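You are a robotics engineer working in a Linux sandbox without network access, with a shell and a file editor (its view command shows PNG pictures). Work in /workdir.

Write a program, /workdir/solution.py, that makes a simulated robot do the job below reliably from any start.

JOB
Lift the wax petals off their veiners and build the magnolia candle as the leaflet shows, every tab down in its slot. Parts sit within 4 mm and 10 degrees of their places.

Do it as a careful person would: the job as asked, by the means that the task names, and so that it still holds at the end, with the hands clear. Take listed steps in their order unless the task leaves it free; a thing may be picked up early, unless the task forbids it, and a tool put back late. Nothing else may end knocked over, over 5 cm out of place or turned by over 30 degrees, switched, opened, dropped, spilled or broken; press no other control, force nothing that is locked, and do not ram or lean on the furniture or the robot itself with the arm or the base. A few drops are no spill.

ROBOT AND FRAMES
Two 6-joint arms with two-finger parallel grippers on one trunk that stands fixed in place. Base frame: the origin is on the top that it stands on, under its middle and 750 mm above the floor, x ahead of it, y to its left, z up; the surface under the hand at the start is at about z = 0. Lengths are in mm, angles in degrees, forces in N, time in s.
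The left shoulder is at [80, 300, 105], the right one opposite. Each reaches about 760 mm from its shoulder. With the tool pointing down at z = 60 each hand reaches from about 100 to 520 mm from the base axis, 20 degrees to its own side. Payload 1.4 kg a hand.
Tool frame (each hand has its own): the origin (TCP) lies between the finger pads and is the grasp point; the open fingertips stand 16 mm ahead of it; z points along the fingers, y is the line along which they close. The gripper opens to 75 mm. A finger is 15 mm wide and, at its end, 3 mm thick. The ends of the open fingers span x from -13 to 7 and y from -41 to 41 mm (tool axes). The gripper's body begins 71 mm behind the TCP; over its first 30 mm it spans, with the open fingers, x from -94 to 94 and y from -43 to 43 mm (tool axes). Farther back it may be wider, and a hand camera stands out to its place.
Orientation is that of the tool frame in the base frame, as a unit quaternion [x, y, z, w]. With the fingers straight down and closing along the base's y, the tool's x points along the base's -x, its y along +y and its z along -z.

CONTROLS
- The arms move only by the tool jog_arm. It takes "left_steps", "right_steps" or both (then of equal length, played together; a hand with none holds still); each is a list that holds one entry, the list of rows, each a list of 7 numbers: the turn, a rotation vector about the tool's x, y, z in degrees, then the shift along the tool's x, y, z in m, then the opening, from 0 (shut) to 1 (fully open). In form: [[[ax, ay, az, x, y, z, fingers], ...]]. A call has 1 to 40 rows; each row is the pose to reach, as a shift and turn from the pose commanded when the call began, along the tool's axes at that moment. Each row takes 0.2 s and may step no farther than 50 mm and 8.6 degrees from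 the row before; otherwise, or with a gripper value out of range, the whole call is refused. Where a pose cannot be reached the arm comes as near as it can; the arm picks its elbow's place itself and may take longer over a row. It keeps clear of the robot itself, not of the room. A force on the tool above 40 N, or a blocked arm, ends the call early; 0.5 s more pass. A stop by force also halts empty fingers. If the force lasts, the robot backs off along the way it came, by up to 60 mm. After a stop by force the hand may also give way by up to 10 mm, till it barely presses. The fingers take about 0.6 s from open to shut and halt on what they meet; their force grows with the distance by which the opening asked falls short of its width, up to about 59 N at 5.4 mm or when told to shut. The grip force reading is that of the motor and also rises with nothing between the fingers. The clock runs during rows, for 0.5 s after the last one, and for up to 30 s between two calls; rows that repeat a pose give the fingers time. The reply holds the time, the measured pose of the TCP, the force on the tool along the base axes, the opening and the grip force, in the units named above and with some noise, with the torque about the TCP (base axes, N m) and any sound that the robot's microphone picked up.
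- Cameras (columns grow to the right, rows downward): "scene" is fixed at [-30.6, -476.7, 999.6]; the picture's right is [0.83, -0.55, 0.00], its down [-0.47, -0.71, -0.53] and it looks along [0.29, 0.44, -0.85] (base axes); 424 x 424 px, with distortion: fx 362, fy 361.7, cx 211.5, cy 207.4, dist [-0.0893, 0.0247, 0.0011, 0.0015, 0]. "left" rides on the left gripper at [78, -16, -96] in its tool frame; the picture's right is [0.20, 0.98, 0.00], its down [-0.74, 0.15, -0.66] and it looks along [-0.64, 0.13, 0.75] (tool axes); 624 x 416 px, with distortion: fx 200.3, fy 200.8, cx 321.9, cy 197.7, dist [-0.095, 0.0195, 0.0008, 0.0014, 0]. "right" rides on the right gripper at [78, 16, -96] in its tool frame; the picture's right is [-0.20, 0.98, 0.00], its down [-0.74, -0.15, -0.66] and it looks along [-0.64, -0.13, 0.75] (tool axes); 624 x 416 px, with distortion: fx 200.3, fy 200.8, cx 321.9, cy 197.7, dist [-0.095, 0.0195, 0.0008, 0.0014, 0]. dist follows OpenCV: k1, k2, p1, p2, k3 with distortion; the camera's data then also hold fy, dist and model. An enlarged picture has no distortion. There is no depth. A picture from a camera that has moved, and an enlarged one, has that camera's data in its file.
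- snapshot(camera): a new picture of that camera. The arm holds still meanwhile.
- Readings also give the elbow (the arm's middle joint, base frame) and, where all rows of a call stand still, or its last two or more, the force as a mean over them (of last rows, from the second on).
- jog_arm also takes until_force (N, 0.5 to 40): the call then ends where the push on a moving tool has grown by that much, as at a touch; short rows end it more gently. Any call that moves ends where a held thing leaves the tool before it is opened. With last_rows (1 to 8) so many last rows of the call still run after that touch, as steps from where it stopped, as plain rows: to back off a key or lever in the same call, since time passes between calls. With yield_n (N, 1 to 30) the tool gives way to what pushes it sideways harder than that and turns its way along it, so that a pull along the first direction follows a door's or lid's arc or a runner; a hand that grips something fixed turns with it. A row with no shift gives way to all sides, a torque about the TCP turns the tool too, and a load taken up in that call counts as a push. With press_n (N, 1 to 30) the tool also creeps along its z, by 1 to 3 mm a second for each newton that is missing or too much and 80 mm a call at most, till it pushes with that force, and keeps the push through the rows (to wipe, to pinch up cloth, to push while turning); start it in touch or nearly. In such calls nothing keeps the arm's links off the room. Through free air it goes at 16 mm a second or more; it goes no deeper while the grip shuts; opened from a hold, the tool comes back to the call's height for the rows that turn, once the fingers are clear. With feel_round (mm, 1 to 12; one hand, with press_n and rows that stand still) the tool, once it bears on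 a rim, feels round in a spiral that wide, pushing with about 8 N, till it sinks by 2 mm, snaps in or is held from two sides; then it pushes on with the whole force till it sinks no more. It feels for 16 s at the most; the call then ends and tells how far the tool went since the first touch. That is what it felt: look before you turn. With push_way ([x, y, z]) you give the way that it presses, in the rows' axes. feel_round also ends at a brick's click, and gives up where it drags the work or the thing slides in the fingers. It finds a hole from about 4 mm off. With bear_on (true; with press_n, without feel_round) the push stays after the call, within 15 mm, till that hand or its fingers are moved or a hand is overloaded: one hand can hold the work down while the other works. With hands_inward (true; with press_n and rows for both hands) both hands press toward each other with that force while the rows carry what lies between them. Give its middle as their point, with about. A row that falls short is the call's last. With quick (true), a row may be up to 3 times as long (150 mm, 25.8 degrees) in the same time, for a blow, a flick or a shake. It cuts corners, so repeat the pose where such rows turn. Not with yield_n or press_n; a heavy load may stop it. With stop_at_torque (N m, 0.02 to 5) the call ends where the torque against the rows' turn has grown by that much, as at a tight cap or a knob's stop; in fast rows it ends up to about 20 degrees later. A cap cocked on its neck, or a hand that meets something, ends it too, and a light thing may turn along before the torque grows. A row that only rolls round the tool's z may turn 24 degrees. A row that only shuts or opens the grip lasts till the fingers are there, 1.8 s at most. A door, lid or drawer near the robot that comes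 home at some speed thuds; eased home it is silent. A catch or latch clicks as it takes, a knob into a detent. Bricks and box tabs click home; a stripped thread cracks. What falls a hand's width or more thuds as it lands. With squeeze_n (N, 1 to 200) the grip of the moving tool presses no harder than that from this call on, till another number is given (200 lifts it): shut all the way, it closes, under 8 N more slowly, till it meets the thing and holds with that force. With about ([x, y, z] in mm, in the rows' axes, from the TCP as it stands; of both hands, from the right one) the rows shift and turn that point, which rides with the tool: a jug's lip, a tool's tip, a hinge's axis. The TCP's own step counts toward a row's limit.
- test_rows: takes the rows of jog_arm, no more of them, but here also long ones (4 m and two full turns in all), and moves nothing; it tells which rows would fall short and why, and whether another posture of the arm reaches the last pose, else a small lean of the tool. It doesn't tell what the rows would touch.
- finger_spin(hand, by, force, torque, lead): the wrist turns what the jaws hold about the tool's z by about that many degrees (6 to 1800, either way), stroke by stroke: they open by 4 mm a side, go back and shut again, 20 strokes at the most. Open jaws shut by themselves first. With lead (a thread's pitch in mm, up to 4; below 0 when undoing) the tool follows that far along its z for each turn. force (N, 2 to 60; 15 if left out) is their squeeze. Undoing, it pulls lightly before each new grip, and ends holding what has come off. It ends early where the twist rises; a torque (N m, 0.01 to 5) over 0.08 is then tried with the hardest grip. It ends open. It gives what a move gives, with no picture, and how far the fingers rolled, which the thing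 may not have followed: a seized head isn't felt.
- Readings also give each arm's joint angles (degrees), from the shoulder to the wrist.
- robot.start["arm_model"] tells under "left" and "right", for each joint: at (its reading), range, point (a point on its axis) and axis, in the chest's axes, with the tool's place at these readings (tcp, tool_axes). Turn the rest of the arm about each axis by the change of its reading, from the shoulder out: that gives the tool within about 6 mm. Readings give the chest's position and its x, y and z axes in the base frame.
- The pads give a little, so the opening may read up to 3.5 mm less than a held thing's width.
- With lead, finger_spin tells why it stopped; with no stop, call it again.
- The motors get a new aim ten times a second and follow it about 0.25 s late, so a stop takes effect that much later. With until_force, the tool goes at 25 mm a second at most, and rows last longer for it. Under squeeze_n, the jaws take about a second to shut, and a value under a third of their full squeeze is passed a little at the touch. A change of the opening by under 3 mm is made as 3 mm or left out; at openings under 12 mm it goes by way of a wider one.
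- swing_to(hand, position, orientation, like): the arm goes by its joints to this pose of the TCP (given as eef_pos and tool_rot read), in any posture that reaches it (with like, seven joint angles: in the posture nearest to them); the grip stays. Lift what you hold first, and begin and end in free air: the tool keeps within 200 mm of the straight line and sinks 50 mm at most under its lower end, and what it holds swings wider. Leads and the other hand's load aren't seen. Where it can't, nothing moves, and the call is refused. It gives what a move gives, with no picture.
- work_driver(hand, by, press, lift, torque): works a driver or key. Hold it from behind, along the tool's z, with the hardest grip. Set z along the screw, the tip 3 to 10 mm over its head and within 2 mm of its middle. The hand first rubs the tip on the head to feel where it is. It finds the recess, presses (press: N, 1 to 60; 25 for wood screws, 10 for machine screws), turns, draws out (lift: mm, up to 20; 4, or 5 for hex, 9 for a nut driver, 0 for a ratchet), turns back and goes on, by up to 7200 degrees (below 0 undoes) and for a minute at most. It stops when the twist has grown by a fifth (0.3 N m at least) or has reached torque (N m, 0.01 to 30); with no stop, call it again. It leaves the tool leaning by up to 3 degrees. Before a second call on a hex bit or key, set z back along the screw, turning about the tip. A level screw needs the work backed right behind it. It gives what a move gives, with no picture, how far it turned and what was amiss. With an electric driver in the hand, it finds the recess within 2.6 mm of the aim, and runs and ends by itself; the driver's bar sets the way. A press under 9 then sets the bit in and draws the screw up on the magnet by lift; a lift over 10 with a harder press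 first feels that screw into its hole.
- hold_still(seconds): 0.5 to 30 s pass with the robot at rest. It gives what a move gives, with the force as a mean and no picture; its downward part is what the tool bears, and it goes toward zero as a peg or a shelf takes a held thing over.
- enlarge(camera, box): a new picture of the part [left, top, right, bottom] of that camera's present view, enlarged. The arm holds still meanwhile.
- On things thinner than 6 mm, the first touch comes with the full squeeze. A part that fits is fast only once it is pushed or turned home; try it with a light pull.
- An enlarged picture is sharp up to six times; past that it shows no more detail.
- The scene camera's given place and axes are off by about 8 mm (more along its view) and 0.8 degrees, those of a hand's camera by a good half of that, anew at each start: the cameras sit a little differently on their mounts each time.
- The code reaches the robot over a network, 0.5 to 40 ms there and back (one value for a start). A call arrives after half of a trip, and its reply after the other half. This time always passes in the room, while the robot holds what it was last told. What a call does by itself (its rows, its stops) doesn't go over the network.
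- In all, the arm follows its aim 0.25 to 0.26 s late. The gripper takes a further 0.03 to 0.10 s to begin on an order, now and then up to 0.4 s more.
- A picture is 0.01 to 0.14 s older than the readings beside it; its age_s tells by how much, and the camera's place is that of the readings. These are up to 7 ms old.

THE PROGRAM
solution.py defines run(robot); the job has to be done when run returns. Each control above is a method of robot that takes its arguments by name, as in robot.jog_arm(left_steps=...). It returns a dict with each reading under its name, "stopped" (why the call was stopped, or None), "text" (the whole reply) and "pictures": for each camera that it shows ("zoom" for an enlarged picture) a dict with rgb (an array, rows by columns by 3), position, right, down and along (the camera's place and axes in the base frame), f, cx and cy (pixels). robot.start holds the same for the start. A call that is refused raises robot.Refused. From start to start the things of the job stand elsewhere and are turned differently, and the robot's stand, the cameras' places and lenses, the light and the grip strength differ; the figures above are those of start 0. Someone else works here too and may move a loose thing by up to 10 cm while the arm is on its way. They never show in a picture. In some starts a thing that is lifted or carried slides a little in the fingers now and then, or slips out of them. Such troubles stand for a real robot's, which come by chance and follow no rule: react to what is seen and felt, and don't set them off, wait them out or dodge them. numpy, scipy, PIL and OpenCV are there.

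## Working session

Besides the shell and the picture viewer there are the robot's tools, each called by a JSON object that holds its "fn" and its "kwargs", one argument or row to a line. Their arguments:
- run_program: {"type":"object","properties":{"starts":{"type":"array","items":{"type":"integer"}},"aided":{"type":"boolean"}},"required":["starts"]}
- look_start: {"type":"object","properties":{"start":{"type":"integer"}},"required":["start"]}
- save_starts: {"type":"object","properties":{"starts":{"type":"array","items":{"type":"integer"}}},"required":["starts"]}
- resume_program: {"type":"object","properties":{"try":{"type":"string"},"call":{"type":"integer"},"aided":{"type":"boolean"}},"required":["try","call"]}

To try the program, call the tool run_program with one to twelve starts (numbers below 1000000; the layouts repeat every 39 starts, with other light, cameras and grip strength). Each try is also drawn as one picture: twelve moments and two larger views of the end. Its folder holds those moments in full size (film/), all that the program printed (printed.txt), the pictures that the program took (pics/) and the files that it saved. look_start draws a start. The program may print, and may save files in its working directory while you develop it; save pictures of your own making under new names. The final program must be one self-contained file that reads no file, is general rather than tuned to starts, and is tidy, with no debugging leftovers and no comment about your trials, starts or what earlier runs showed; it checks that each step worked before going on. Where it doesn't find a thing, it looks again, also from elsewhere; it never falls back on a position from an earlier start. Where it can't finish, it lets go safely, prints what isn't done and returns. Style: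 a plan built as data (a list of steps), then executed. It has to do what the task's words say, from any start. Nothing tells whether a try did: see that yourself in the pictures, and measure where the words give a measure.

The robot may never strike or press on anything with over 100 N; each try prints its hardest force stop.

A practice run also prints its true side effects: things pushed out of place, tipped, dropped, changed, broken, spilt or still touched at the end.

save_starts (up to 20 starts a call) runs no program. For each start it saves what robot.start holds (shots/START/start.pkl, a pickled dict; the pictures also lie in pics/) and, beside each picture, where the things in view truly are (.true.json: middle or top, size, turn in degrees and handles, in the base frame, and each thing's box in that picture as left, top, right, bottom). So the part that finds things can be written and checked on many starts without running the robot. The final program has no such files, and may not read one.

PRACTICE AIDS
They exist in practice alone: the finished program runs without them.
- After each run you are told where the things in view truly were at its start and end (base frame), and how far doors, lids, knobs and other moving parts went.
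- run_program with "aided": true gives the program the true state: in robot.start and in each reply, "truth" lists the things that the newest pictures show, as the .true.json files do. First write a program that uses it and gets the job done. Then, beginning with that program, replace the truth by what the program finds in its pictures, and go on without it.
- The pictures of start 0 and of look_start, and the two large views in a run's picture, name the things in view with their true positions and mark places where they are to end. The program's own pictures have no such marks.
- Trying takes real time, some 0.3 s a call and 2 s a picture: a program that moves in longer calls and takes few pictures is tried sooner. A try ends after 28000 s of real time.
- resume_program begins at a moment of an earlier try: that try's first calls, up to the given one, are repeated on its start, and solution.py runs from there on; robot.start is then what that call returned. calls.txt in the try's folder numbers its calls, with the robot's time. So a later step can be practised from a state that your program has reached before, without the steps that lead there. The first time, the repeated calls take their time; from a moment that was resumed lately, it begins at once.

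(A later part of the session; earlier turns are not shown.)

```bash
cd /workdir; cat parts/i_building.py
```

```text
# ---------------------------------------------------------------- handling the parts

SQUEEZE = 12.0
HOVER = 28.0
FLOWER_SHADOW = 215.0       # how far from its middle the finished flower can get in the hand's way
TOOL = np.eye(4)


def seating_error(kind, slot, T):
    """How far a part at T on the base stands above its seat, and lies off it in mm and in degrees."""
    error = inv(standing(kind, slot)) @ T
    turn = angle_between(error[:3, 2], UP) if kind is HEART else np.degrees(norm(to_twist(error)[:3]))
    foot, middle = (apply(error, point) - point for point in (kind.foot, kind.middle))
    return foot[2], norm(middle), turn


def sits_well(part):
    height, shift, turn = seating_error(part.kind, part.slot, part.estimate.pose)
    return part.estimate.score > 0.3 and height < 2 and shift < 3.5 and turn < 7


def grasping_pose(kind, T, grasp, height=0.0):
    """The tool that far short of its grasp on a part at T, its fingertips clear of the table."""
    floor = min(apply(T, kind.mesh.vertices)[:, 2].min(), 3)
    tool = raised(T @ grasp.pose, above_table(T @ grasp.pose, grasp, floor))
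    return pose(at=height * grasp.way_out(tool)) @ tool


@dataclass(eq=False)
class Reach:
    """A way to take a part or, with a stroke, to push it along the table."""
    cost: float
    part: Part
    arm: Arm
    grasp: Grasp
    stroke: np.ndarray = None


class Chooser(Workplace):
    """Decides which part to take next, and how."""

    def __init__(self, robot):
        super().__init__(robot)
        self.planner = None
        self.failures = []      # (the part's place, arm, tool pose) of each reach that came to nothing

    def taken(self, kind):
        return frozenset(part.slot for part in self.seated(kind))

    def resting_places(self, kind):
        """Poses in which a part could be set down, on open table within reach."""
        heights = self.obstacles(self.arm).heights
        heights[disc(self.base[:3, 3], 90)] = TALL
        room = open_room(heights)
        spots, appeal = [], np.minimum(room, 70) - norm(CELL_CENTRES - self.base[:2, 3]) / 10
        appeal[(room < 48) | (CELL_CENTRES[..., 0] < 130)] = -np.inf
        while len(spots) < 12 and appeal.max() > -np.inf:
            spots.append(np.r_[CELL_CENTRES.reshape(-1, 2)[appeal.argmax()], 0])
            appeal[disc(spots[-1], 70)] = -np.inf
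        R = np.concatenate([rot("z", np.arange(0, 360, 30 if tilt else 360)) @ rot("y", tilt)
                            for tilt in kind.rest_tilts[:2]])
        return np.concatenate([resting(kind, R, spot) for spot in spots])

    def replan(self, kind):
        self.planner = Planner(kind, self.base, self.resting_places(kind),
                               {arm: self.obstacles(arm, finished=True) for arm in self.arms},
                               {arm: self.obstacles(arm, self.seated()) for arm in self.arms})

    def failures_at(self, part):
        place = apply(self.placed(part), part.kind.middle)
        return [(arm, tool) for spot, arm, tool in self.failures if norm(spot - place) < 25]

    def on_flower(self, part):
        return part.slot is None and norm(part.middle[:2] - self.base[:2, 3]) < 75 and part.middle[2] > 16

    def rating(self, reach):
        """A reach's cost: more for a change of arms and for likeness to those that failed, less if it frees the flower."""
        tool = self.placed(reach.part) @ reach.grasp.pose
        cost = reach.cost + 0.3 * (reach.arm is not self.arm) - 8 * self.on_flower(reach.part)
        for arm, failed in self.failures_at(reach.part):
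            change = inv(failed) @ tool
            same_spot = norm(apply(change, FINGER_TIP * UP) - FINGER_TIP * UP) < 12 and abs(change[1, 1]) > 0.9
            same_posture = arm is reach.arm and np.trace(change[:3, :3]) > 2.8
            cost += 0.3 + 1.5 * same_spot + 1.5 * same_posture
        return cost

    def grasp_costs(self, part, poses, finished=False):
        """By arm, grasp and pose: the cost of that grasp on the part, were it at that pose, and the turn that gives it."""
        maps = [self.obstacles(arm, [part], finished) for arm in self.arms]
        table = np.array([[table_cost(m, part.kind, poses, grasp) for grasp in GRASPS[part.kind]] for m in maps])
        return table[:, :, 0], table[:, :, 1].astype(int)

    def hemmed_in(self, part):
        """Whether a loose part would be hard to take once the flower stands."""
        if norm(part.middle - self.base[:3, 3]) > FLOWER_SHADOW:
            return False
        own = [[grasp.cost] for grasp in GRASPS[part.kind]]
        now, later = ((self.grasp_costs(part, part.estimate.pose[None], finished)[0] + own).min()
                      for finished in (False, True))
        return later > max(1.5, min(now + 0.7, 20))

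    def drawings(self, kind):
        """Ways to take a part out of its slot, if one sits badly or is better stood in another."""
        planner, taken = self.planner, self.taken(kind)
        cost, slot, costs = planner.restanding(taken)
        for part in self.seated(kind):
            if not sits_well(part):
                cost, slot = -np.inf, part.slot
                costs = planner.work[taken - {slot}][..., slot] + planner.taking
        if not cost < planner.adding(taken) - 0.01:
            return []
        part = next(part for part in self.seated(kind) if part.slot == slot)
        return [Reach(costs[a, g], part, arm,
                      grasp.turned(SPINS[kind][slot_cost(planner.flower_maps[arm], kind, self.base, grasp)[1][slot]]))
                for a, arm in enumerate(self.arms) for g, grasp in enumerate(GRASPS[kind])]

    def takings(self, part, onward):
        costs, spins = (table[..., 0] for table in self.grasp_costs(part, part.estimate.pose[None]))
        return [Reach(costs[a, g] + onward[a, g], part, arm, grasp.turned(SPINS[part.kind][spins[a, g]]))
                for a, arm in enumerate(self.arms) for g, grasp in enumerate(GRASPS[part.kind])]

    def pushings(self, part, onward):
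        """Ways to push a part to where it is easier to take, or at least toward the open table."""
        T, reaches = part.estimate.pose, []
        afterwards = (self.grasp_costs(part, pose(at=SHOVES) @ T)[0] + onward[..., None]).min((0, 1))
        to_go = lambda places: norm(places[..., None, :2] - self.planner.rests[:, :2, 3]).min(-1)
        astray = (to_go(part.middle + SHOVES) - to_go(part.middle)) / 20
        afterwards = np.minimum(afterwards + astray / 4, onward.min() + 13 + astray)
        for arm in self.arms:
            obstacles = self.obstacles(arm, [part])
            costs, starts, strokes = pushes(obstacles, part.kind, T)
            costs += PUSHING.cost + afterwards
            costs += np.maximum(60 - open_room(obstacles.heights)[cells(part.middle + SHOVES)], 0) / 25
            reaches += [Reach(cost, part, arm, PUSHING.turned(inv(T) @ start), stroke)
                        for cost, start, stroke in zip(costs, starts, strokes)]
        return reaches

    def choose(self, kind, parts):
        """The cheapest reach, for one of these loose parts or for a seated one, to which there is a free way."""
        self.replan(kind)
        onward = self.planner.taking + np.minimum(self.planner.values(self.taken(kind))[0], 400)
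        reaches = [] if any(map(self.on_flower, parts)) else self.drawings(kind)
        if not reaches:
            reaches = [reach for part in parts for reach in self.takings(part, onward)]
            if any(map(self.on_flower, parts)) or min(map(self.rating, reaches), default=0) > onward.min() + PUSHING.cost:
                reaches += [reach for part in parts for reach in self.pushings(part, onward)]
        for reach in sorted((reach for reach in reaches if reach.cost < np.inf), key=self.rating)[:25]:
            tools = [grasping_pose(kind, self.placed(reach.part), reach.grasp, height) for height in (HOVER, 0)]
            tools += [] if reach.stroke is None else [pose(at=reach.stroke) @ tools[-1]]
            if self.reachable(reach.arm, tools, reach.grasp.opening):
                return reach
        for part in parts:
            part.inspected = False
        raise Setback(f"no {kind.name} can be taken")


class Builder(Chooser):
    """Takes parts, carries them and seats them."""

    def __init__(self, robot):
        super().__init__(robot)
        self.grasp = None                   # the one meant for the part in hand
        self.flower = self.target = None    # the base as the hand sees it, and the seat aimed at on it
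        self.missed = []                    # places that the part in hand didn't get to
        self.base_in_doubt = self.flower_in_doubt = False

    def take_stock(self, kind):
        """Makes sure that every part of a kind is found, and that the loose ones have been looked at closely."""
        if self.flower_in_doubt and self.seated():
            self.review(self.seated())
        self.flower_in_doubt = False
        for _ in range(3):
            if self.missing(kind):
                self.search(kind)
            for part in [part for part in self.loose(kind) if not part.inspected]:
                self.inspect(part, twice=bool(self.failures_at(part)))
            for part in list(filter(self.on_flower, self.loose(kind))):
                self.assign_slot(part)
            if not self.missing(kind) and all(part.inspected for part in self.loose(kind)):
                return

    def assign_slot(self, part):
        """Takes a part that was found on the flower for seated, if its tab is in a free slot."""
        kind, T = part.kind, inv(self.base) @ part.estimate.pose
        for slot in set(range(len(SLOTS[kind]))) - self.taken(kind):
            height, shift, turn = seating_error(kind, slot, T)
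            if height < 9 and shift < 12 and turn < 15:
                part.slot, part.estimate.pose, part.inspected = slot, T, False
                return self.review([part])

    def fetch(self, kind, parts):
        """Takes a part in hand, or only pushes one to where it can be taken."""
        reach = self.choose(kind, parts)
        part, T = reach.part, self.placed(reach.part)
        self.failures.append((apply(T, kind.middle), reach.arm, T @ reach.grasp.pose))
        self.use(reach.arm)
        if part.slot is not None:
            self.draw_out(part, reach.grasp)
        elif reach.stroke is None:
            self.approach(part, reach.grasp)
            self.close_on(part, reach.grasp, part.estimate.pose)
        else:
            self.approach(part, reach.grasp)
            return self.push(part, reach.stroke)
        self.failures.pop()

    def approach(self, part, grasp):
        """Lowers the open fingers to their place at a loose part, measuring it anew on the way."""
        arm = self.arm
        tool = lambda height: grasping_pose(part.kind, part.estimate.pose, grasp, height)
        part.inspected = False
        arm.set_fingers(grasp.opening)
        self.travel(arm.solve(tool(HOVER)))
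        self.measure(part, 2, 3, 0.28)
        arm.move(TOOL, tool(9))
        arm.expect(TOOL, tool(9), 8)
        arm.settle(TOOL, tool(9), [3, 3, 3, 2, 2, 3], tries=2)
        self.measure(part, 0.4, 0.9, 0.1)
        arm.move(TOOL, tool(0))
        arm.expect(TOOL, tool(0), 8)
        arm.settle(TOOL, tool(0), [2, 2, 2, 1.2, 1.2, 0.7], tries=4)
        arm.expect(TOOL, tool(0), 3.5)

    def push(self, part, stroke):
        arm = self.arm
        path = pose(at=np.outer([0.25, 0.5, 0.75, 1, 1 - 5 / norm(stroke)], stroke)) @ arm.tool()
        for tool in path:
            arm.move(TOOL, tool, pace=4)
            arm.expect(TOOL, tool, 8)
        part.estimate.pose = pose(at=stroke - 10 * unit(stroke)) @ part.estimate.pose
        self.rise(pace=7)

    def draw_out(self, part, grasp):
        arm = self.arm
        self.flower = guess(self.base, 1, 2.5, BASE_MIDDLE)
        arm.set_fingers(grasp.width + 7)
        self.travel(arm.solve(raised(self.placed(part) @ grasp.pose, HOVER)))
        for height in (12, 4, 0):
            self.see_flower(apply(self.flower.pose @ part.estimate.pose, part.kind.mesh.vertices))
            goal = raised(self.flower.pose @ part.estimate.pose @ grasp.pose, height)
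            arm.move(TOOL, goal)
            arm.settle(TOOL, goal, [1.5, 1.5, 1.5, 0.7, 0.7, 1])
        self.close_on(part, grasp, self.flower.pose @ part.estimate.pose)

    def close_on(self, part, grasp, T):
        """Shuts the fingers on a part at T, lifts it and measures how it is held."""
        arm = self.arm
        self.grasp = replace(grasp, pose=inv(T) @ arm.tool()).as_held()
        self.grip = guess(inv(self.grasp.pose), 2, 1.5, part.kind.middle)
        arm.set_fingers(0, squeeze_n=SQUEEZE)
        if self.slipped() or not -5 < arm.width - grasp.width < (3 if grasp.for_slots else 7):
            raise Setback(f"the fingers missed the {part.kind.name}")
        self.parts.remove(part)
        self.held, self.missed = part, []
        arm.follow(self.obstacles(arm).lifted(arm.q, HOVER, self.load()), pace=7)
        self.see_held(close_view(arm, apply(arm.tool(), self.load()), 14), part.kind.mesh, 6, self.bodies())

    def slipped(self):
        return self.arm.width < 0.45 * self.grasp.width

    def see_held(self, picture, mesh, degrees, others):
        """Measures the held part, which should have moved between the pads by no more than about that much."""
        arm, kind = self.arm, self.held.kind
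        if self.slipped():
            raise Setback(f"the {kind.name} has slipped from the fingers")
        cover, best = cover_for(kind, picture, others), None
        for swing, slack in [(0, degrees)] + [(swing, 10) for swing in (0, -14, 14, -28, 28, -45, 45)]:
            prior = Estimate(pose(rot("y", swing), [0, 0, 10]) @ pose(at=[0, 0, -10]) @ self.grip.pose, self.grip.cov)
            prior = prior.loosened([slack / 2, slack, slack / 2], slack / 3, inv(prior.pose)[:3, 3])
            fit = track(picture, [(mesh, TOOL)], Estimate(arm.tool() @ prior.pose, prior.cov), cover, search_steps(slack))
            best = fit if best is None or fit.score > max(best.score + 0.12, 0.45) else best
            if best.score > 0.6:
                break
        if best.score < 0.3:
            raise Setback(f"the {kind.name} can't be made out between the fingers")
        self.grip = Estimate(inv(arm.tool()) @ best.pose, best.cov, best.score)

    def crowns(self, but=None):
        return [(part.kind.crown, self.flower.pose @ part.estimate.pose) for part in self.seated() if part is not but]

    def see_flower(self, also):
        """Measures the base by its own edges and by the parts in it, in a picture that also shows these points."""
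        arm, flower = self.arm, self.flower
        rim = apply(flower.pose, rot("z", np.arange(0, 360, 45))[:, :, 0] * 50 + BASE_MIDDLE)
        picture = close_view(arm, np.r_[rim, also], 8)
        others = [(part.kind.crown, flower.pose @ part.estimate.pose) for part in self.seated() if not sits_well(part)]
        fit = track(picture, self.flower_body(), flower.loosened(0.4, 1, BASE_MIDDLE),
                    cover_of(picture, others + self.in_hand()), search_steps(3 * (flower.score == 0)))
        if fit.score < 0.25:
            self.base_in_doubt = True
            raise Setback("the flower can't be made out")
        self.flower = fit
        self.shift_base(fit.pose, 0.1 * (fit.score > 0.4))
        return picture

    def flower_body(self):
        return BASE_BODY + [(part.kind.crown, part.estimate.pose) for part in self.seated() if sits_well(part)]

    def shift_base(self, T, share):
        """The base stands loose: takes it to have gone that share of the way along the table to T."""
        change = inv(self.base) @ T
        shift = apply(change, BASE_MIDDLE) * [1, 1, 0]
        self.base = self.base @ pose(rot("z", share * heading(change)), share * shift)

    def refind_base(self):
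        """Looks for the flower from above, as it may have been moved."""
        middle, body = apply(self.base, BASE_MIDDLE), self.flower_body()
        for aside in ((-40, 0), (0, 90), (0, -90)):
            self.view(middle, (240, 300), aside)
            for spot in [middle] + lime_spots(wide_view(self.arm))[:3]:
                picture = close_view(self.arm, spot, 110)
                cover = cover_of(picture, self.in_hand())
                starts = [guess(self.base, 1, 2.5, BASE_MIDDLE)]
                starts += [guess(T, 2, 3, BASE_MIDDLE) for T in find_base(picture, spot).pose @ FIFTHS]
                fit = max((track(picture, body, start, cover, search_steps(3)) for start in starts),
                          key=lambda fit: fit.score - abs(heading(inv(self.base) @ fit.pose)) / 2000)
                if fit.score > 0.45:
                    self.shift_base(fit.pose, 1)
                    return self.replan(self.planner.kind)

    def deliver(self, for_slots=True):
        """Takes the held part to the best place to which there is a free way: a slot, or the table."""
        arm, kind = self.arm, self.held.kind
        for_slots = for_slots and self.grasp.for_slots and len(self.missed) < 4
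        grasp = replace(self.grasp, pose=inv(self.grip.pose), width=arm.width, give=8, for_slots=for_slots)
        for slot, goal in self.planner.destinations(arm, grasp, self.taken(kind), self.missed):
            if self.reachable(arm, raised(goal @ grasp.pose, [HOVER, 1]), arm.width):
                self.missed.append(apply(goal, kind.middle))
                return self.set_down(goal, grasp) if slot is None else self.insert(slot, goal)
        raise Setback(f"there is nowhere to put the {kind.name} as it is held")

    def set_down(self, goal, grasp):
        arm, kind = self.arm, self.held.kind
        tool = raised(goal @ grasp.pose, max(1.0, above_table(goal @ grasp.pose, grasp)))
        self.travel(arm.solve(raised(goal @ grasp.pose, HOVER)))
        arm.move(TOOL, tool, pace=6)
        arm.settle(TOOL, tool, [3, 3, 3, 3, 3, 0.8], tries=3)
        self.let_go(grasp.opening, guess(goal, 8, 4, kind.middle), None)
        if grasp.endwise:
            arm.move(TOOL, tool @ WITHDRAWN, pace=4)
        self.rise(pace=7)

    def let_go(self, opening, estimate, slot):
        part, self.held = self.held, None
        part.estimate, part.slot = estimate, slot
        self.parts.append(part)
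        self.arm.set_fingers(opening)

    def rise(self, pace):
        arm = self.arm
        arm.follow(self.obstacles(arm).lifted(arm.q, HOVER, self.load()), pace)

    def foot(self):
        """The end of the held part's tab, in the tool frame."""
        return self.grip.pose @ pose(at=self.held.kind.foot)

    def over_mouth(self, height, outward=0.0):
        return self.flower.pose @ self.target @ pose(at=self.held.kind.foot + [outward, 0, SLOT_DEPTH + height])

    def height(self):
        """Of the tab's end over the slot's mouth."""
        return (inv(self.over_mouth(0)) @ self.arm.tool() @ self.foot())[2, 3]

    def look(self, mesh):
        picture = self.see_flower(apply(self.arm.tool(), self.load()))
        self.see_held(picture, mesh, 2, self.crowns())
        return picture

    def tab_shows(self, picture):
        """Whether the end of the held part's tab is in sight, as it can't be in a slot."""
        kind, T = self.held.kind, self.arm.tool() @ self.grip.pose
        end = apply(T, kind.foot + grid([0], [-3, 0, 3], [1, 2.5]))
        end = end[picture.lookup(cover_of(picture, self.crowns() + [(kind.crown, T)]), end) > 1000]
        return len(end) > 3 and picture.lookup(likeness(picture, kind), end).mean() > 0.5

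    def insert(self, slot, seat):
        """Lines the tab up over the slot by sight, enters it, pushes it to the bottom and lets go."""
        arm, part = self.arm, self.held
        self.flower, self.target = guess(self.base, 1, 2.5, BASE_MIDDLE), inv(self.planner.base) @ seat
        q = arm.solve(raised(self.base @ self.target @ inv(self.grip.pose), HOVER))
        self.travel(([q] + self.obstacles(arm).lifted(q, 40 * bool(self.seated()), self.load()))[-1])
        for height in (16, 4)[not self.seated():]:
            self.look(part.kind.mesh)
            arm.move(self.foot(), self.over_mouth(height))
        if not any(self.enter(outward) for outward in (0, 0.8, -0.8)):
            raise Setback(f"the {part.kind.name} didn't enter its slot")
        self.push_home()
        self.let_go(arm.width + 6, Estimate(inv(self.flower.pose) @ arm.tool() @ self.grip.pose, self.grip.cov), slot)
        self.rise(pace=7)
        if self.check_seated([part]):
            self.review([part])

    def enter(self, outward):
        """Lines the tab up and lowers it by the shoulder alone, which keeps it on course; says whether it went in."""
        arm, kind, tolerance = self.arm, self.held.kind, np.array([1.5, 1.5, 2, 0.45, 0.45, 1.2])
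        for attempt in range(5):
            self.look(kind.mesh)
            rate = arm.rates(self.foot())[3:, 1]
            start = pose(at=rate * np.clip(self.height(), 2.5, 5) / rate[2]) @ self.over_mouth(0, outward)
            if (abs(arm.miss(self.foot(), start)) <= tolerance * (1.3 + 0.2 * attempt)).all():
                break
            arm.settle(self.foot(), start, tolerance)
        arm.follow([arm.q - np.eye(6)[1] * (self.height() + 4) / rate[2]], pace=3, rest=1)
        self.look(kind.crown)
        if -2.8 < self.height() < -0.6:
            arm.move(self.foot(), self.over_mouth(-6), pace=3)
            self.look(kind.crown)
        if self.height() > -2.8:
            arm.move(self.foot(), self.over_mouth(4, outward), pace=4)
            return False
        return True

    def push_home(self):
        kind = self.held.kind
        for beyond, left in ((1, 1), (1.5, 1.2), (2.5, 1.8), (3.5, 2.5)):
            self.arm.move(self.foot(), self.over_mouth(-SLOT_DEPTH - beyond), pace=3)
            picture = self.look(kind.crown)
            if self.height() < left - SLOT_DEPTH:
                if self.tab_shows(picture):
                    raise Setback(f"the {kind.name} has gone down beside its slot")
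                return
        raise Setback(f"the {kind.name} won't go down in its slot")

    def check_seated(self, parts):
        """Measures how these parts stand on the base; returns those that aren't seen to sit well."""
        picture = self.see_flower(np.concatenate([apply(self.flower.pose @ part.estimate.pose, part.kind.mesh.vertices)
                                                  for part in parts]))
        for part in parts:
            kind, cover = part.kind, cover_of(picture, self.crowns(part))
            priors = [guess(self.flower.pose @ standing(kind, part.slot), 1.5, 0.7, kind.foot),
                      guess(self.flower.pose @ part.estimate.pose, 5, 2.5, kind.foot)]
            near, far = (track(picture, [(kind.crown, TOOL)], prior, cover, search_steps(3)) for prior in priors)
            fit = far if far.score > max(near.score + 0.12, 0.45) else near
            part.estimate = Estimate(inv(self.flower.pose) @ fit.pose, fit.cov, fit.score)
            if sits_well(part):
                part.estimate.pose = standing(kind, part.slot)
        return [part for part in parts if not sits_well(part)]

    def review(self, parts):
        """Looks at seated parts from several sides until each is seen to sit well; forgets those that are gone."""
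        best = {part: Estimate(part.estimate.pose, part.estimate.cov) for part in parts}
        for aside in ((-60, 0), (0, 90), (0, -90)):
            self.view(apply(self.base, BASE_MIDDLE), (200, 250, 300), aside)
            self.flower = guess(self.base, 1, 2.5, BASE_MIDDLE)
            parts = self.check_seated(parts)
            best = {part: max(best[part], part.estimate, key=lambda fit: fit.score) for part in parts}
            if not parts:
                return
        for part in parts:
            part.estimate = best[part]
            if part.estimate.score < 0.3:
                self.parts.remove(part)

    def seat(self, kind, count):
        """Moves parts of this kind until that many of them sit well in their slots."""
        for _ in range(8):
            if not self.held:
                if len(self.seated(kind)) >= count and all(map(sits_well, self.seated(kind))):
                    return
                self.take_stock(kind)
                self.fetch(kind, self.loose(kind))
            if self.held:
                self.deliver(for_slots=self.held.kind is kind)
        raise Setback(f"the {kind.name} is still not seated")

    def make_room(self, kind):
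        """Moves the parts of a kind that the flower would hem in out into the open, or the last white one to a slot."""
        for _ in range(8):
            if not self.held:
                self.take_stock(kind)
                parts = list(filter(self.hemmed_in, self.loose(kind)))
                if not parts:
                    return
                self.fetch(kind, parts)
            if self.held:
                self.deliver(for_slots=self.held.kind is WHITE and not any(map(self.hemmed_in, self.loose())))

    def check_layers(self, *kinds):
        """Looks the flower over, and seats anew what has come out of place."""
        if not self.held:
            self.review(self.seated())
        for kind in sorted(kinds, key=lambda kind: not (self.held and self.held.kind is kind)):
            self.seat(kind, len(SLOTS[kind]))

    def back_off(self):
        """After a setback: gives up a hold that has failed, and takes the hand up into free air."""
        arm, self.flower_in_doubt = self.arm, True
        if self.held:
            arm.set_fingers(0)
            self.held = None if self.slipped() else self.held
        if not self.held and arm.opening == 0:
            arm.set_fingers(self.grasp.opening)
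        self.rise(pace=10)
        if self.base_in_doubt:
            self.base_in_doubt = False
            self.refind_base()

    def clear_hands(self):
        if self.held:
            self.deliver(for_slots=False)
        self.park()


# ---------------------------------------------------------------- the plan

@dataclass
class Step:
    name: str
    action: object
    arguments: tuple = ()
    tries: int = 3
    needed: bool = True


def seating_steps(kind):
    total = len(SLOTS[kind])
    return [Step(f"seat {kind.name} {count} of {total}", Builder.seat, (kind, count), tries=16)
            for count in range(1, total + 1)]


PLAN = [
    Step("fold the arms out of the way", Builder.fold_arms),
    Step("find the flower base", Builder.locate_base),
    Step("calibrate the nearer arm", Builder.calibrate_arm, (0,)),
    Step("calibrate the farther arm", Builder.calibrate_arm, (1,)),
    Step("survey the farther arm's side", Builder.survey, (1,)),
    Step("survey the nearer arm's side", Builder.survey, (0,)),
    *(Step(f"move any {kind.name} out of the flower's way", Builder.make_room, (kind,), tries=5, needed=False)
      for kind in (PINK, HEART, WHITE)),
    *seating_steps(WHITE),
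    Step("check the white petals", Builder.check_layers, (WHITE,), tries=8),
    *seating_steps(HEART),
    *seating_steps(PINK),
    Step("check the whole flower", Builder.check_layers, (WHITE, HEART, PINK), tries=8),
    Step("take the hands clear", Builder.clear_hands),
]


def carry_out(builder, step):
    """Tries a step until it works; says whether it did."""
    for attempt in range(step.tries):
        try:
            if attempt:
                builder.back_off()
            step.action(builder, *step.arguments)
            return True
        except Setback as setback:
            print(f"{step.name}: {setback}")
    return False


def run(robot):
    builder = Builder(robot)
    for done, step in enumerate(PLAN):
        if carry_out(builder, step):
            continue
        carry_out(builder, Step("back off", Builder.back_off))
        if step.needed:
            carry_out(builder, PLAN[-1])
            print("Not done: " + "; ".join(step.name for step in PLAN[done:-1]))
            return
    print("The magnolia candle is built.")
```

```bash
cd /workdir; cat parts/g_planning.py
```

```text
# ---------------------------------------------------------------- grasps and moves

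FINGER_TIP = FINGER[0, 0]
SLOT_DEPTH = 11.7
SLOTS = {WHITE: OUTER_SLOTS, HEART: [CENTRE_HOLE], PINK: INNER_SLOTS}     # in the order of building
SPINS = {WHITE: np.eye(4)[None], PINK: np.eye(4)[None], HEART: pose(rot("z", np.arange(0, 360, 20)))}
PROPS = {WHITE: [(0, 0), (42, 0), (50, 0), (58, 0), (0, -32), (0, 32)],     # let go with this much more tilt, or roll,
         PINK: [(0, 0), (34, 0), (42, 0), (50, 0), (58, 0)], HEART: [(0, 0)]}       # it still falls back to rest
TIP_AIR = 0.8       # left between the fingertips and the table
LINE_OF_SIGHT = np.linspace([18, 0, -10], [74, 0, -90], 7)      # from near the fingertips to the hand's camera
WITHDRAWN = pose(at=-50 * UP)
SHOVES = np.concatenate([mm * rot("z", np.arange(0, 360, 30))[:, :, 0] for mm in (30, 60)])


def seat_of(kind, slot):
    """The pose, on the base, of a part whose tab is down in that slot."""
    return SLOTS[kind][slot] @ pose(at=-kind.foot - SLOT_DEPTH * UP)


def standing(kind, slot):
    """The same once it is let go and leans on the slot's outer wall."""
    lean = kind.seated_lean
    return SLOTS[kind][slot] @ pose(rot("y", lean), [-0.09 * lean, 0, -SLOT_DEPTH]) @ pose(at=-kind.foot)


@dataclass(eq=False)
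class Grasp:
    pose: np.ndarray    # the tool in the part's frame
    width: float        # of the part between the pads
    opening: float      # on the way in
    give: float         # how much higher it may be taken to spare the table
    cost: float
    for_slots: bool = True
    endwise: bool = False       # the fingers come and go along their length, not from above
    tab_axis: int = None        # of the part, if the fingers close along it on the tab

    def turned(self, spin):
        return replace(self, pose=spin @ self.pose)

    def as_held(self):
        """The grasp once the fingers are shut: they turn a tab square to their pads."""
        if self.tab_axis is None:
            return self
        normal, closing = np.eye(3)[self.tab_axis], self.pose[:3, 1]
        R = Rotation.from_rotvec(np.cross(closing, normal) * np.sign(closing @ normal)).as_matrix() @ self.pose[:3, :3]
        return replace(self, pose=pose(R, apply(self.pose, FINGER_TIP * UP) * (1 - normal) - FINGER_TIP * R[:, 2]))

    def way_out(self, tool):
        """The direction from which the open fingers come to this pose without brushing what lies between them."""
        if self.endwise:
            return -tool[:3, 2]
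        return unit(UP - tool[:3, 1] * tool[2, 1]) if self.width else UP


PUSHING = Grasp(np.eye(4), 0, 14, 5, 3.0, False)


def tool_at(point, R, depth):
    return pose(R, point - R @ [0.5, 0, FINGER_TIP - depth])


def rim_grasps(kind, along, depths, leans, **sizes):
    """Across the blade by its two rims, with the camera over the tab or over the tip, where it sees one of its faces."""
    rim = kind.body[:, 8:10].mean(1)
    point = np.array([np.interp(along, BLADE_RINGS, rim[:, 0]), 0, np.interp(along, BLADE_RINGS, rim[:, 2])])
    face, grasps = unit(np.cross(rim[-1] - rim[0], [0, 1, 0])), []
    for lean, spin in itertools.product(leans, (0, 180)):
        T = tool_at(point, rot("y", -lean) @ DOWN @ rot("z", spin), np.interp(lean, (-24, 16), depths))
        sight = abs(angle_between(apply(T, [78, 0, -96]) - kind.middle, face) - 90)
        if sight > 15:
            grasps.append(Grasp(T, cost=abs(lean) / 200 + max(24 - sight, 0) / 14, **sizes))
    return grasps


def tab_grasps(kind, height):
    """By the tab, to draw a petal whose rims are hemmed in out into the open."""
    R = rot("y", kind.rest_tilts[0])
    point = height * UP
    depth = R[2] @ point - (kind.mesh.vertices @ R[2]).min() - TIP_AIR
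    grasps = []
    for (lean, spin), roll in itertools.product([(0, 180), (-15, 180), (-30, 180), (-28, 0)], (-20, 0, 20)):
        level = rot("y", lean) @ DOWN @ rot("z", spin)
        corner = [6.7 if spin else -5.0, 0, FINGER_TIP]
        at = [depth * np.tan(np.radians(-lean - (0 if spin else 40))).clip(max=0), 0, -depth] - level @ corner
        at[2] += max(0, -depth - apply(pose(level, at), [-corner[0], 0, FINGER_TIP])[2])
        T = pose(R.T @ rot("x", roll), point) @ pose(level, at)
        grasps.append(Grasp(T, 10, 19, 5 if spin else 2, 1.5 + abs(roll) / 40, False, tab_axis=1))
    return grasps


def pinches(kind):
    """By the raised rim of a petal that leans on something."""
    blade = (kind.body[:, :9] + kind.body[:, :8:-1]) / 2
    ring, grasps = np.searchsorted(BLADE_RINGS, 0.5), []
    for rim, next_in in ((0, 1), (8, 7)):
        inward = unit(blade[ring, next_in] - blade[ring, rim])
        normal = unit(np.cross(inward, blade[ring + 2, next_in] - blade[ring - 2, next_in]))
        R = np.c_[np.cross(normal, inward), normal, inward]
        grasps += [Grasp(tool_at(blade[ring, rim], R @ rot("y", lean) @ rot("z", spin), 6), 3, 14, 1, 2, False, True)
                   for lean in (-36, -12, 12, 36) for spin in (0, 180)]
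    return grasps


def overturned_grasps(kind):
    """By the tab that sticks up from an overturned petal: by its edges to shift it, by its faces to turn it over."""
    steepest = kind.rest_tilts[-1]
    R = rot("y", -steepest)
    stances = [(-42, 0), (-20, 0), (-20, 180), (5, 0), (5, 180), (28, 180)]
    edges = [Grasp(tool_at(-6.5 * UP, R @ rot("x", roll) @ rot("y", lean) @ DOWN @ rot("z", spin), 3),
                   10, 22, 3, 0.3 + abs(roll) / 25, False, tab_axis=1)
             for (lean, spin), roll in itertools.product(stances, (-20, 0, 20))]
    faces = [Grasp(tool_at(-3.5 * UP, rot("y", steepest - tilt) @ rot("z", spin), 0),
                   3.6, 14, 5, 0.3, False, endwise=True, tab_axis=0)
             for tilt in kind.rest_tilts[1:] for spin in (-90, 90)]
    return edges + faces


GRASPS = {
    WHITE: rim_grasps(WHITE, 0.61, (7, 7), range(-8, 50, 8), width=54.5, opening=66, give=3.5)
    + tab_grasps(WHITE, -2.5) + pinches(WHITE) + overturned_grasps(WHITE),
    PINK: rim_grasps(PINK, 0.75, (8, 4), range(-38, 66, 6), width=38, opening=48, give=1.5)
    + tab_grasps(PINK, 0) + overturned_grasps(PINK),
    HEART: [Grasp(tool_at(17 * UP, rot("y", lean) @ DOWN, max(9 - abs(lean) / 15, 5)), 21, 38, 4, abs(lean) / 40)
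            for lean in [*range(-60, 61, 15), -120, -90, 90, 120]]}


def hand_distance(points, width):
    """Least distance from the hand to points in the tool frame; below zero if one is inside it."""
    x, y, z = np.moveaxis(points, -1, 0)
    back, front, inner, outer = (np.interp(-z, -FINGER[:, 0], column) for column in FINGER[:, 1:].T)
    y = abs(y) - width / 2
    finger = np.stack([np.maximum(0.76 * (back - x), x - front), np.maximum(inner - y, y - outer), z - FINGER_TIP], -1)
    palm = np.stack([abs(x) - 100, y - 30, z + 66], -1)
    return np.minimum(*(norm(np.maximum(d, 0)) + np.minimum(d.max(-1), 0) for d in (finger, palm))).min(-1)


def slot_clearances(kind, grip, width):
    """The hand's distance at a slot from the earlier layers, then from a part in each next slot round."""
    layers = list(SLOTS)[:list(SLOTS).index(kind)]
    below = [apply(standing(k, s), k.skin) for k in layers for s in range(len(SLOTS[k]))]
    groups = [np.concatenate([BASE.vertices] + below)]
    groups += [apply(standing(kind, s), kind.skin) for s in range(1, len(SLOTS[kind]))]
    view = inv(seat_of(kind, 0) @ grip)
    return np.array([hand_distance(apply(view, points), width) for points in groups])


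@functools.cache
def clearances_of(kind):
    return np.array([slot_clearances(kind, grasp.pose, grasp.width + 5) - 99 * (not grasp.for_slots)
                     for grasp in GRASPS[kind]])


def crowding(clearances, slot, taken):
    """Cost of working at a slot while those in the set taken are filled."""
    count = clearances.shape[-1]
    least = clearances[..., [0] + [(s - slot) % count for s in taken if s != slot]].min(-1)
    return np.where(least > 0.5, np.exp(-(least.clip(0.5) - 2) / 1.5), np.inf)


def surface(kind, T):
    return apply(T, np.r_[kind.skin, kind.tab.reshape(-1, 3), kind.tab.mean(1)])


def stamp(heights, kind, T):
    points = surface(kind, T)
    np.maximum.at(heights, cells(points), np.maximum(points[:, 2], 1))
    return heights


def room_under(kind, T):
    """How high anything under a part can reach: nothing is there if it lies flat on the table."""
    points, heights = surface(kind, T), np.full(CELLS, TALL, np.float32)
    flat = points[:, 2].min() < 6 and min(angle_between(T[2, :3], R[2]) for R in rot("y", kind.rest_tilts)) < 5
    np.minimum.at(heights, cells(points), 0 if flat or kind is HEART else np.maximum(points[:, 2] - 4, 0))
    return -widened(-heights, 4)


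def above_table(T, grasp, floor=0.0):
    """How far the tool must be raised for its open fingertips to clear the table."""
    return np.maximum(floor + TIP_AIR - apply(T, finger_points(grasp.opening)[:16])[..., 2].min(-1), 0)


def posture_cost(obstacles, tools, opening, rise, on_table):
    """Cost of holding the tool at each pose and rise mm over it; infinite where it can't be done."""
    arm = obstacles.arm
    q = arm.solve(tools)
    free = np.minimum(margin(q), margin(arm.solve(raised(tools, rise))))
    cost, can = np.full(free.shape, np.inf), free > 1.5
    reach = norm(tools[can][:, :2, 3] - [60, 300 * arm.side])
    total = np.exp(-(free[can] - 2) / 4) + np.maximum(reach - 430, 0) / 200
    fingers, palm = obstacles.hand_room(q[can], opening, obstacles.heights, obstacles.medium)
    total += 0.4 * np.maximum(8 - palm, 0) + np.select([palm < -4, palm < 3], [np.inf, 3])
    body = body_room(arm.side, q[can], opening)
    total += np.where(body < -3, np.inf, np.maximum(20 - body, 0) ** 2 / 100)
    if on_table:
        points, sight = apply(tools[can], finger_points(opening)), apply(tools[can], LINE_OF_SIGHT)
        near = [obstacles.above(heights, points) for heights in (obstacles.tight, obstacles.medium)]
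        total += sum(weight * np.clip(-air, 0, 15) for weight, air in zip((0.6, 0.12, 0.03), [fingers] + near))
        total += np.where(fingers < -9, np.inf, 1.5 * (obstacles.above(obstacles.heights, sight) < 0))
    cost[can] = total
    return cost


def table_cost(obstacles, kind, poses, grasp):
    """Cost of a grasp on a part at each pose, and the turn about its own axis that gives it."""
    tools = poses[:, None] @ SPINS[kind] @ grasp.pose
    lift = above_table(tools, grasp, np.minimum(apply(poses, kind.mesh.vertices)[..., 2].min(-1), 3)[:, None])
    cost = posture_cost(obstacles, raised(tools, lift), grasp.opening, 25, True)
    if grasp.endwise:
        cost += posture_cost(obstacles, tools @ WITHDRAWN, grasp.opening, 25, False)
    cost += np.where(lift > grasp.give, np.inf, 0.5 * (lift / grasp.give) ** 2)
    return cost.min(1), cost.argmin(1)


def pushes(obstacles, kind, T):
    """The best way to make each of the SHOVES with a part at T: the cost, the tool's pose at the start, and its stroke."""
    points = apply(T, np.r_[kind.skin[::5], kind.tab.mean(1)])
    middle = np.r_[apply(T, kind.middle)[:2], max(points[:, 2].min(), 0)]
    which, gap, yaw, lean = grid(range(len(SHOVES)), (13, 22), range(0, 360, 30), range(13)).T
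    shifts = SHOVES[which.astype(int)]
    ways = unit(shifts)
    along, across = (axis @ (middle - points).T for axis in (ways, np.cross(UP, ways)))
    behind = np.where(abs(across) < 11, along, 0).max(1) + gap
    slant = np.ceil(lean / 6)
    R = rot("z", 60 * lean + 30 * slant) @ rot("y", 20 * slant) @ DOWN @ rot("z", yaw)
    starts = pose(R, middle - ways * behind[:, None] + 4 * UP - R @ [0, 0, FINGER_TIP])
    strokes = shifts + ways * (gap - 6)[:, None]
    own = Obstacles(obstacles.arm, stamp(obstacles.heights.copy(), kind, T))
    cost = posture_cost(own, starts, PUSHING.opening, 25, True) + slant * 0.2 + gap / 100
    for share in (0.5, 1):
        cost += posture_cost(obstacles, pose(at=share * strokes) @ starts, PUSHING.opening, 25, True) / 2
        cost += 12 * (obstacles.tight[cells(points + share * shifts[:, None])] > 1).mean(1)
    best = np.array([np.where(which == k, cost, np.inf).argmin() for k in range(len(SHOVES))])
    return np.where(which[best] == range(len(SHOVES)), cost[best], np.inf), starts[best], strokes[best]


def release_cost(obstacles, kind, rests, grasp):
    """Cost of leaving a held part on each resting place, and the pose in which to let it go."""
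    level = rot("y", kind.rest_tilts[0])
    props = [level.T @ rot("x", roll) @ rot("y", tilt) @ level for tilt, roll in PROPS[kind]]
    poses = np.array([resting(kind, rests[:, :3, :3] @ prop, apply(rests, kind.middle)) for prop in props])
    costs, spins = map(np.array, zip(*(table_cost(obstacles, kind, T, grasp) for T in poses)))
    costs += norm(PROPS[kind])[:, None] / 25
    best = costs.argmin(0), np.arange(len(rests))
    return costs[best], poses[best] @ SPINS[kind][spins[best]]


def slot_cost(obstacles, kind, base, grasp):
    """Cost of a grasp at each slot, apart from crowding, and the turn that gives it."""
    seats = base @ np.array([seat_of(kind, s) for s in range(len(SLOTS[kind]))])
    cost = posture_cost(obstacles, seats[:, None] @ SPINS[kind] @ grasp.pose, grasp.width + 5, 32, False)
    return cost.min(1), cost.argmin(1)


class Planner:
    """Finds the cheapest chain of moves that fills a kind's slots. A part that can't go straight to a slot
    is set down on the table, or stood in another slot, and taken anew. A move costs 1 and more for its risks."""

    def __init__(self, kind, base, rests, table_maps, flower_maps):
        self.kind, self.base, self.rests = kind, base, rests
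        self.table_maps, self.flower_maps = table_maps, flower_maps
        self.grasps, self.slots = GRASPS[kind], range(len(SLOTS[kind]))
        self.at_rest = np.array([[table_cost(m, kind, rests, g)[0] for g in self.grasps] for m in table_maps.values()])
        self.to_rest = np.array([[release_cost(m, kind, rests, g.as_held())[0] for g in self.grasps]
                                 for m in table_maps.values()])
        self.at_slot = np.array([[slot_cost(m, kind, base, g)[0] for g in self.grasps] for m in flower_maps.values()])
        self.taking = 1 + np.array([grasp.cost for grasp in self.grasps])
        self.sets = [frozenset(c) for n in range(len(self.slots), -1, -1) for c in itertools.combinations(self.slots, n)]
        self.work = {taken: np.stack([self.at_slot[..., s] + crowding(clearances_of(kind), s, taken)
                                      for s in self.slots], -1) for taken in self.sets}
        self.to_finish = {taken: 0.0 if len(taken) == len(self.slots) else 200.0 for taken in self.sets}
        for taken in self.sets[1:] * 4:
            self.to_finish[taken] = min(self.to_finish[taken], self.adding(taken), self.restanding(taken)[0])

    def delivery(self, work, taken):
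        """Cost of seating the held part in each slot and finishing from there."""
        return work + [np.inf if s in taken else self.to_finish[taken | {s}] for s in self.slots]

    def adding(self, taken):
        return (self.at_rest.min(-1) + self.taking + self.delivery(self.work[taken], taken).min(-1)).min()

    def restanding(self, taken):
        """(cost, slot, costs by arm and grasp) of the best move of a seated part to another slot."""
        options = [(np.inf, None, None)]
        for slot in taken:
            work = self.work[taken - {slot}]
            onward = np.delete(self.delivery(work, taken - {slot}), slot, -1).min(-1, initial=np.inf)
            costs = work[..., slot] + self.taking + onward + 1
            options.append((costs.min(), slot, costs))
        return min(options, key=lambda option: option[0])

    def values(self, taken):
        """Cost to finish with a part in each arm and grasp, and with a part on each resting place."""
        in_hand = self.delivery(self.work[taken], taken).min(-1)
        for _ in range(4):
            resting_value = (self.at_rest + (self.taking + in_hand)[..., None]).min((0, 1))
            in_hand = np.minimum(in_hand, (self.to_rest + resting_value).min(-1))
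        return in_hand, resting_value

    def destinations(self, arm, grasp, taken, missed):
        """(slot or None, pose) where a part held with this grasp could go, the best first."""
        kind = self.kind
        to_slots, spins = slot_cost(self.flower_maps[arm], kind, self.base, grasp)
        clearances = slot_clearances(kind, grasp.pose, grasp.width + 5) - 99 * (not grasp.for_slots)
        to_slots = self.delivery(to_slots + [crowding(clearances, s, taken) for s in self.slots], taken)
        to_rests, releases = release_cost(self.table_maps[arm], kind, self.rests, grasp)
        poses = np.r_[[self.base @ seat_of(kind, s) @ SPINS[kind][spins[s]] for s in self.slots], releases]
        costs = np.r_[to_slots, to_rests + np.minimum(self.values(taken)[1], 400)]
        costs += sum(norm(apply(poses, kind.middle) - place) < 12 for place in missed) ** 2
        return [(int(k) if k in self.slots else None, poses[k]) for k in np.argsort(costs)[:25] if costs[k] < np.inf]
```

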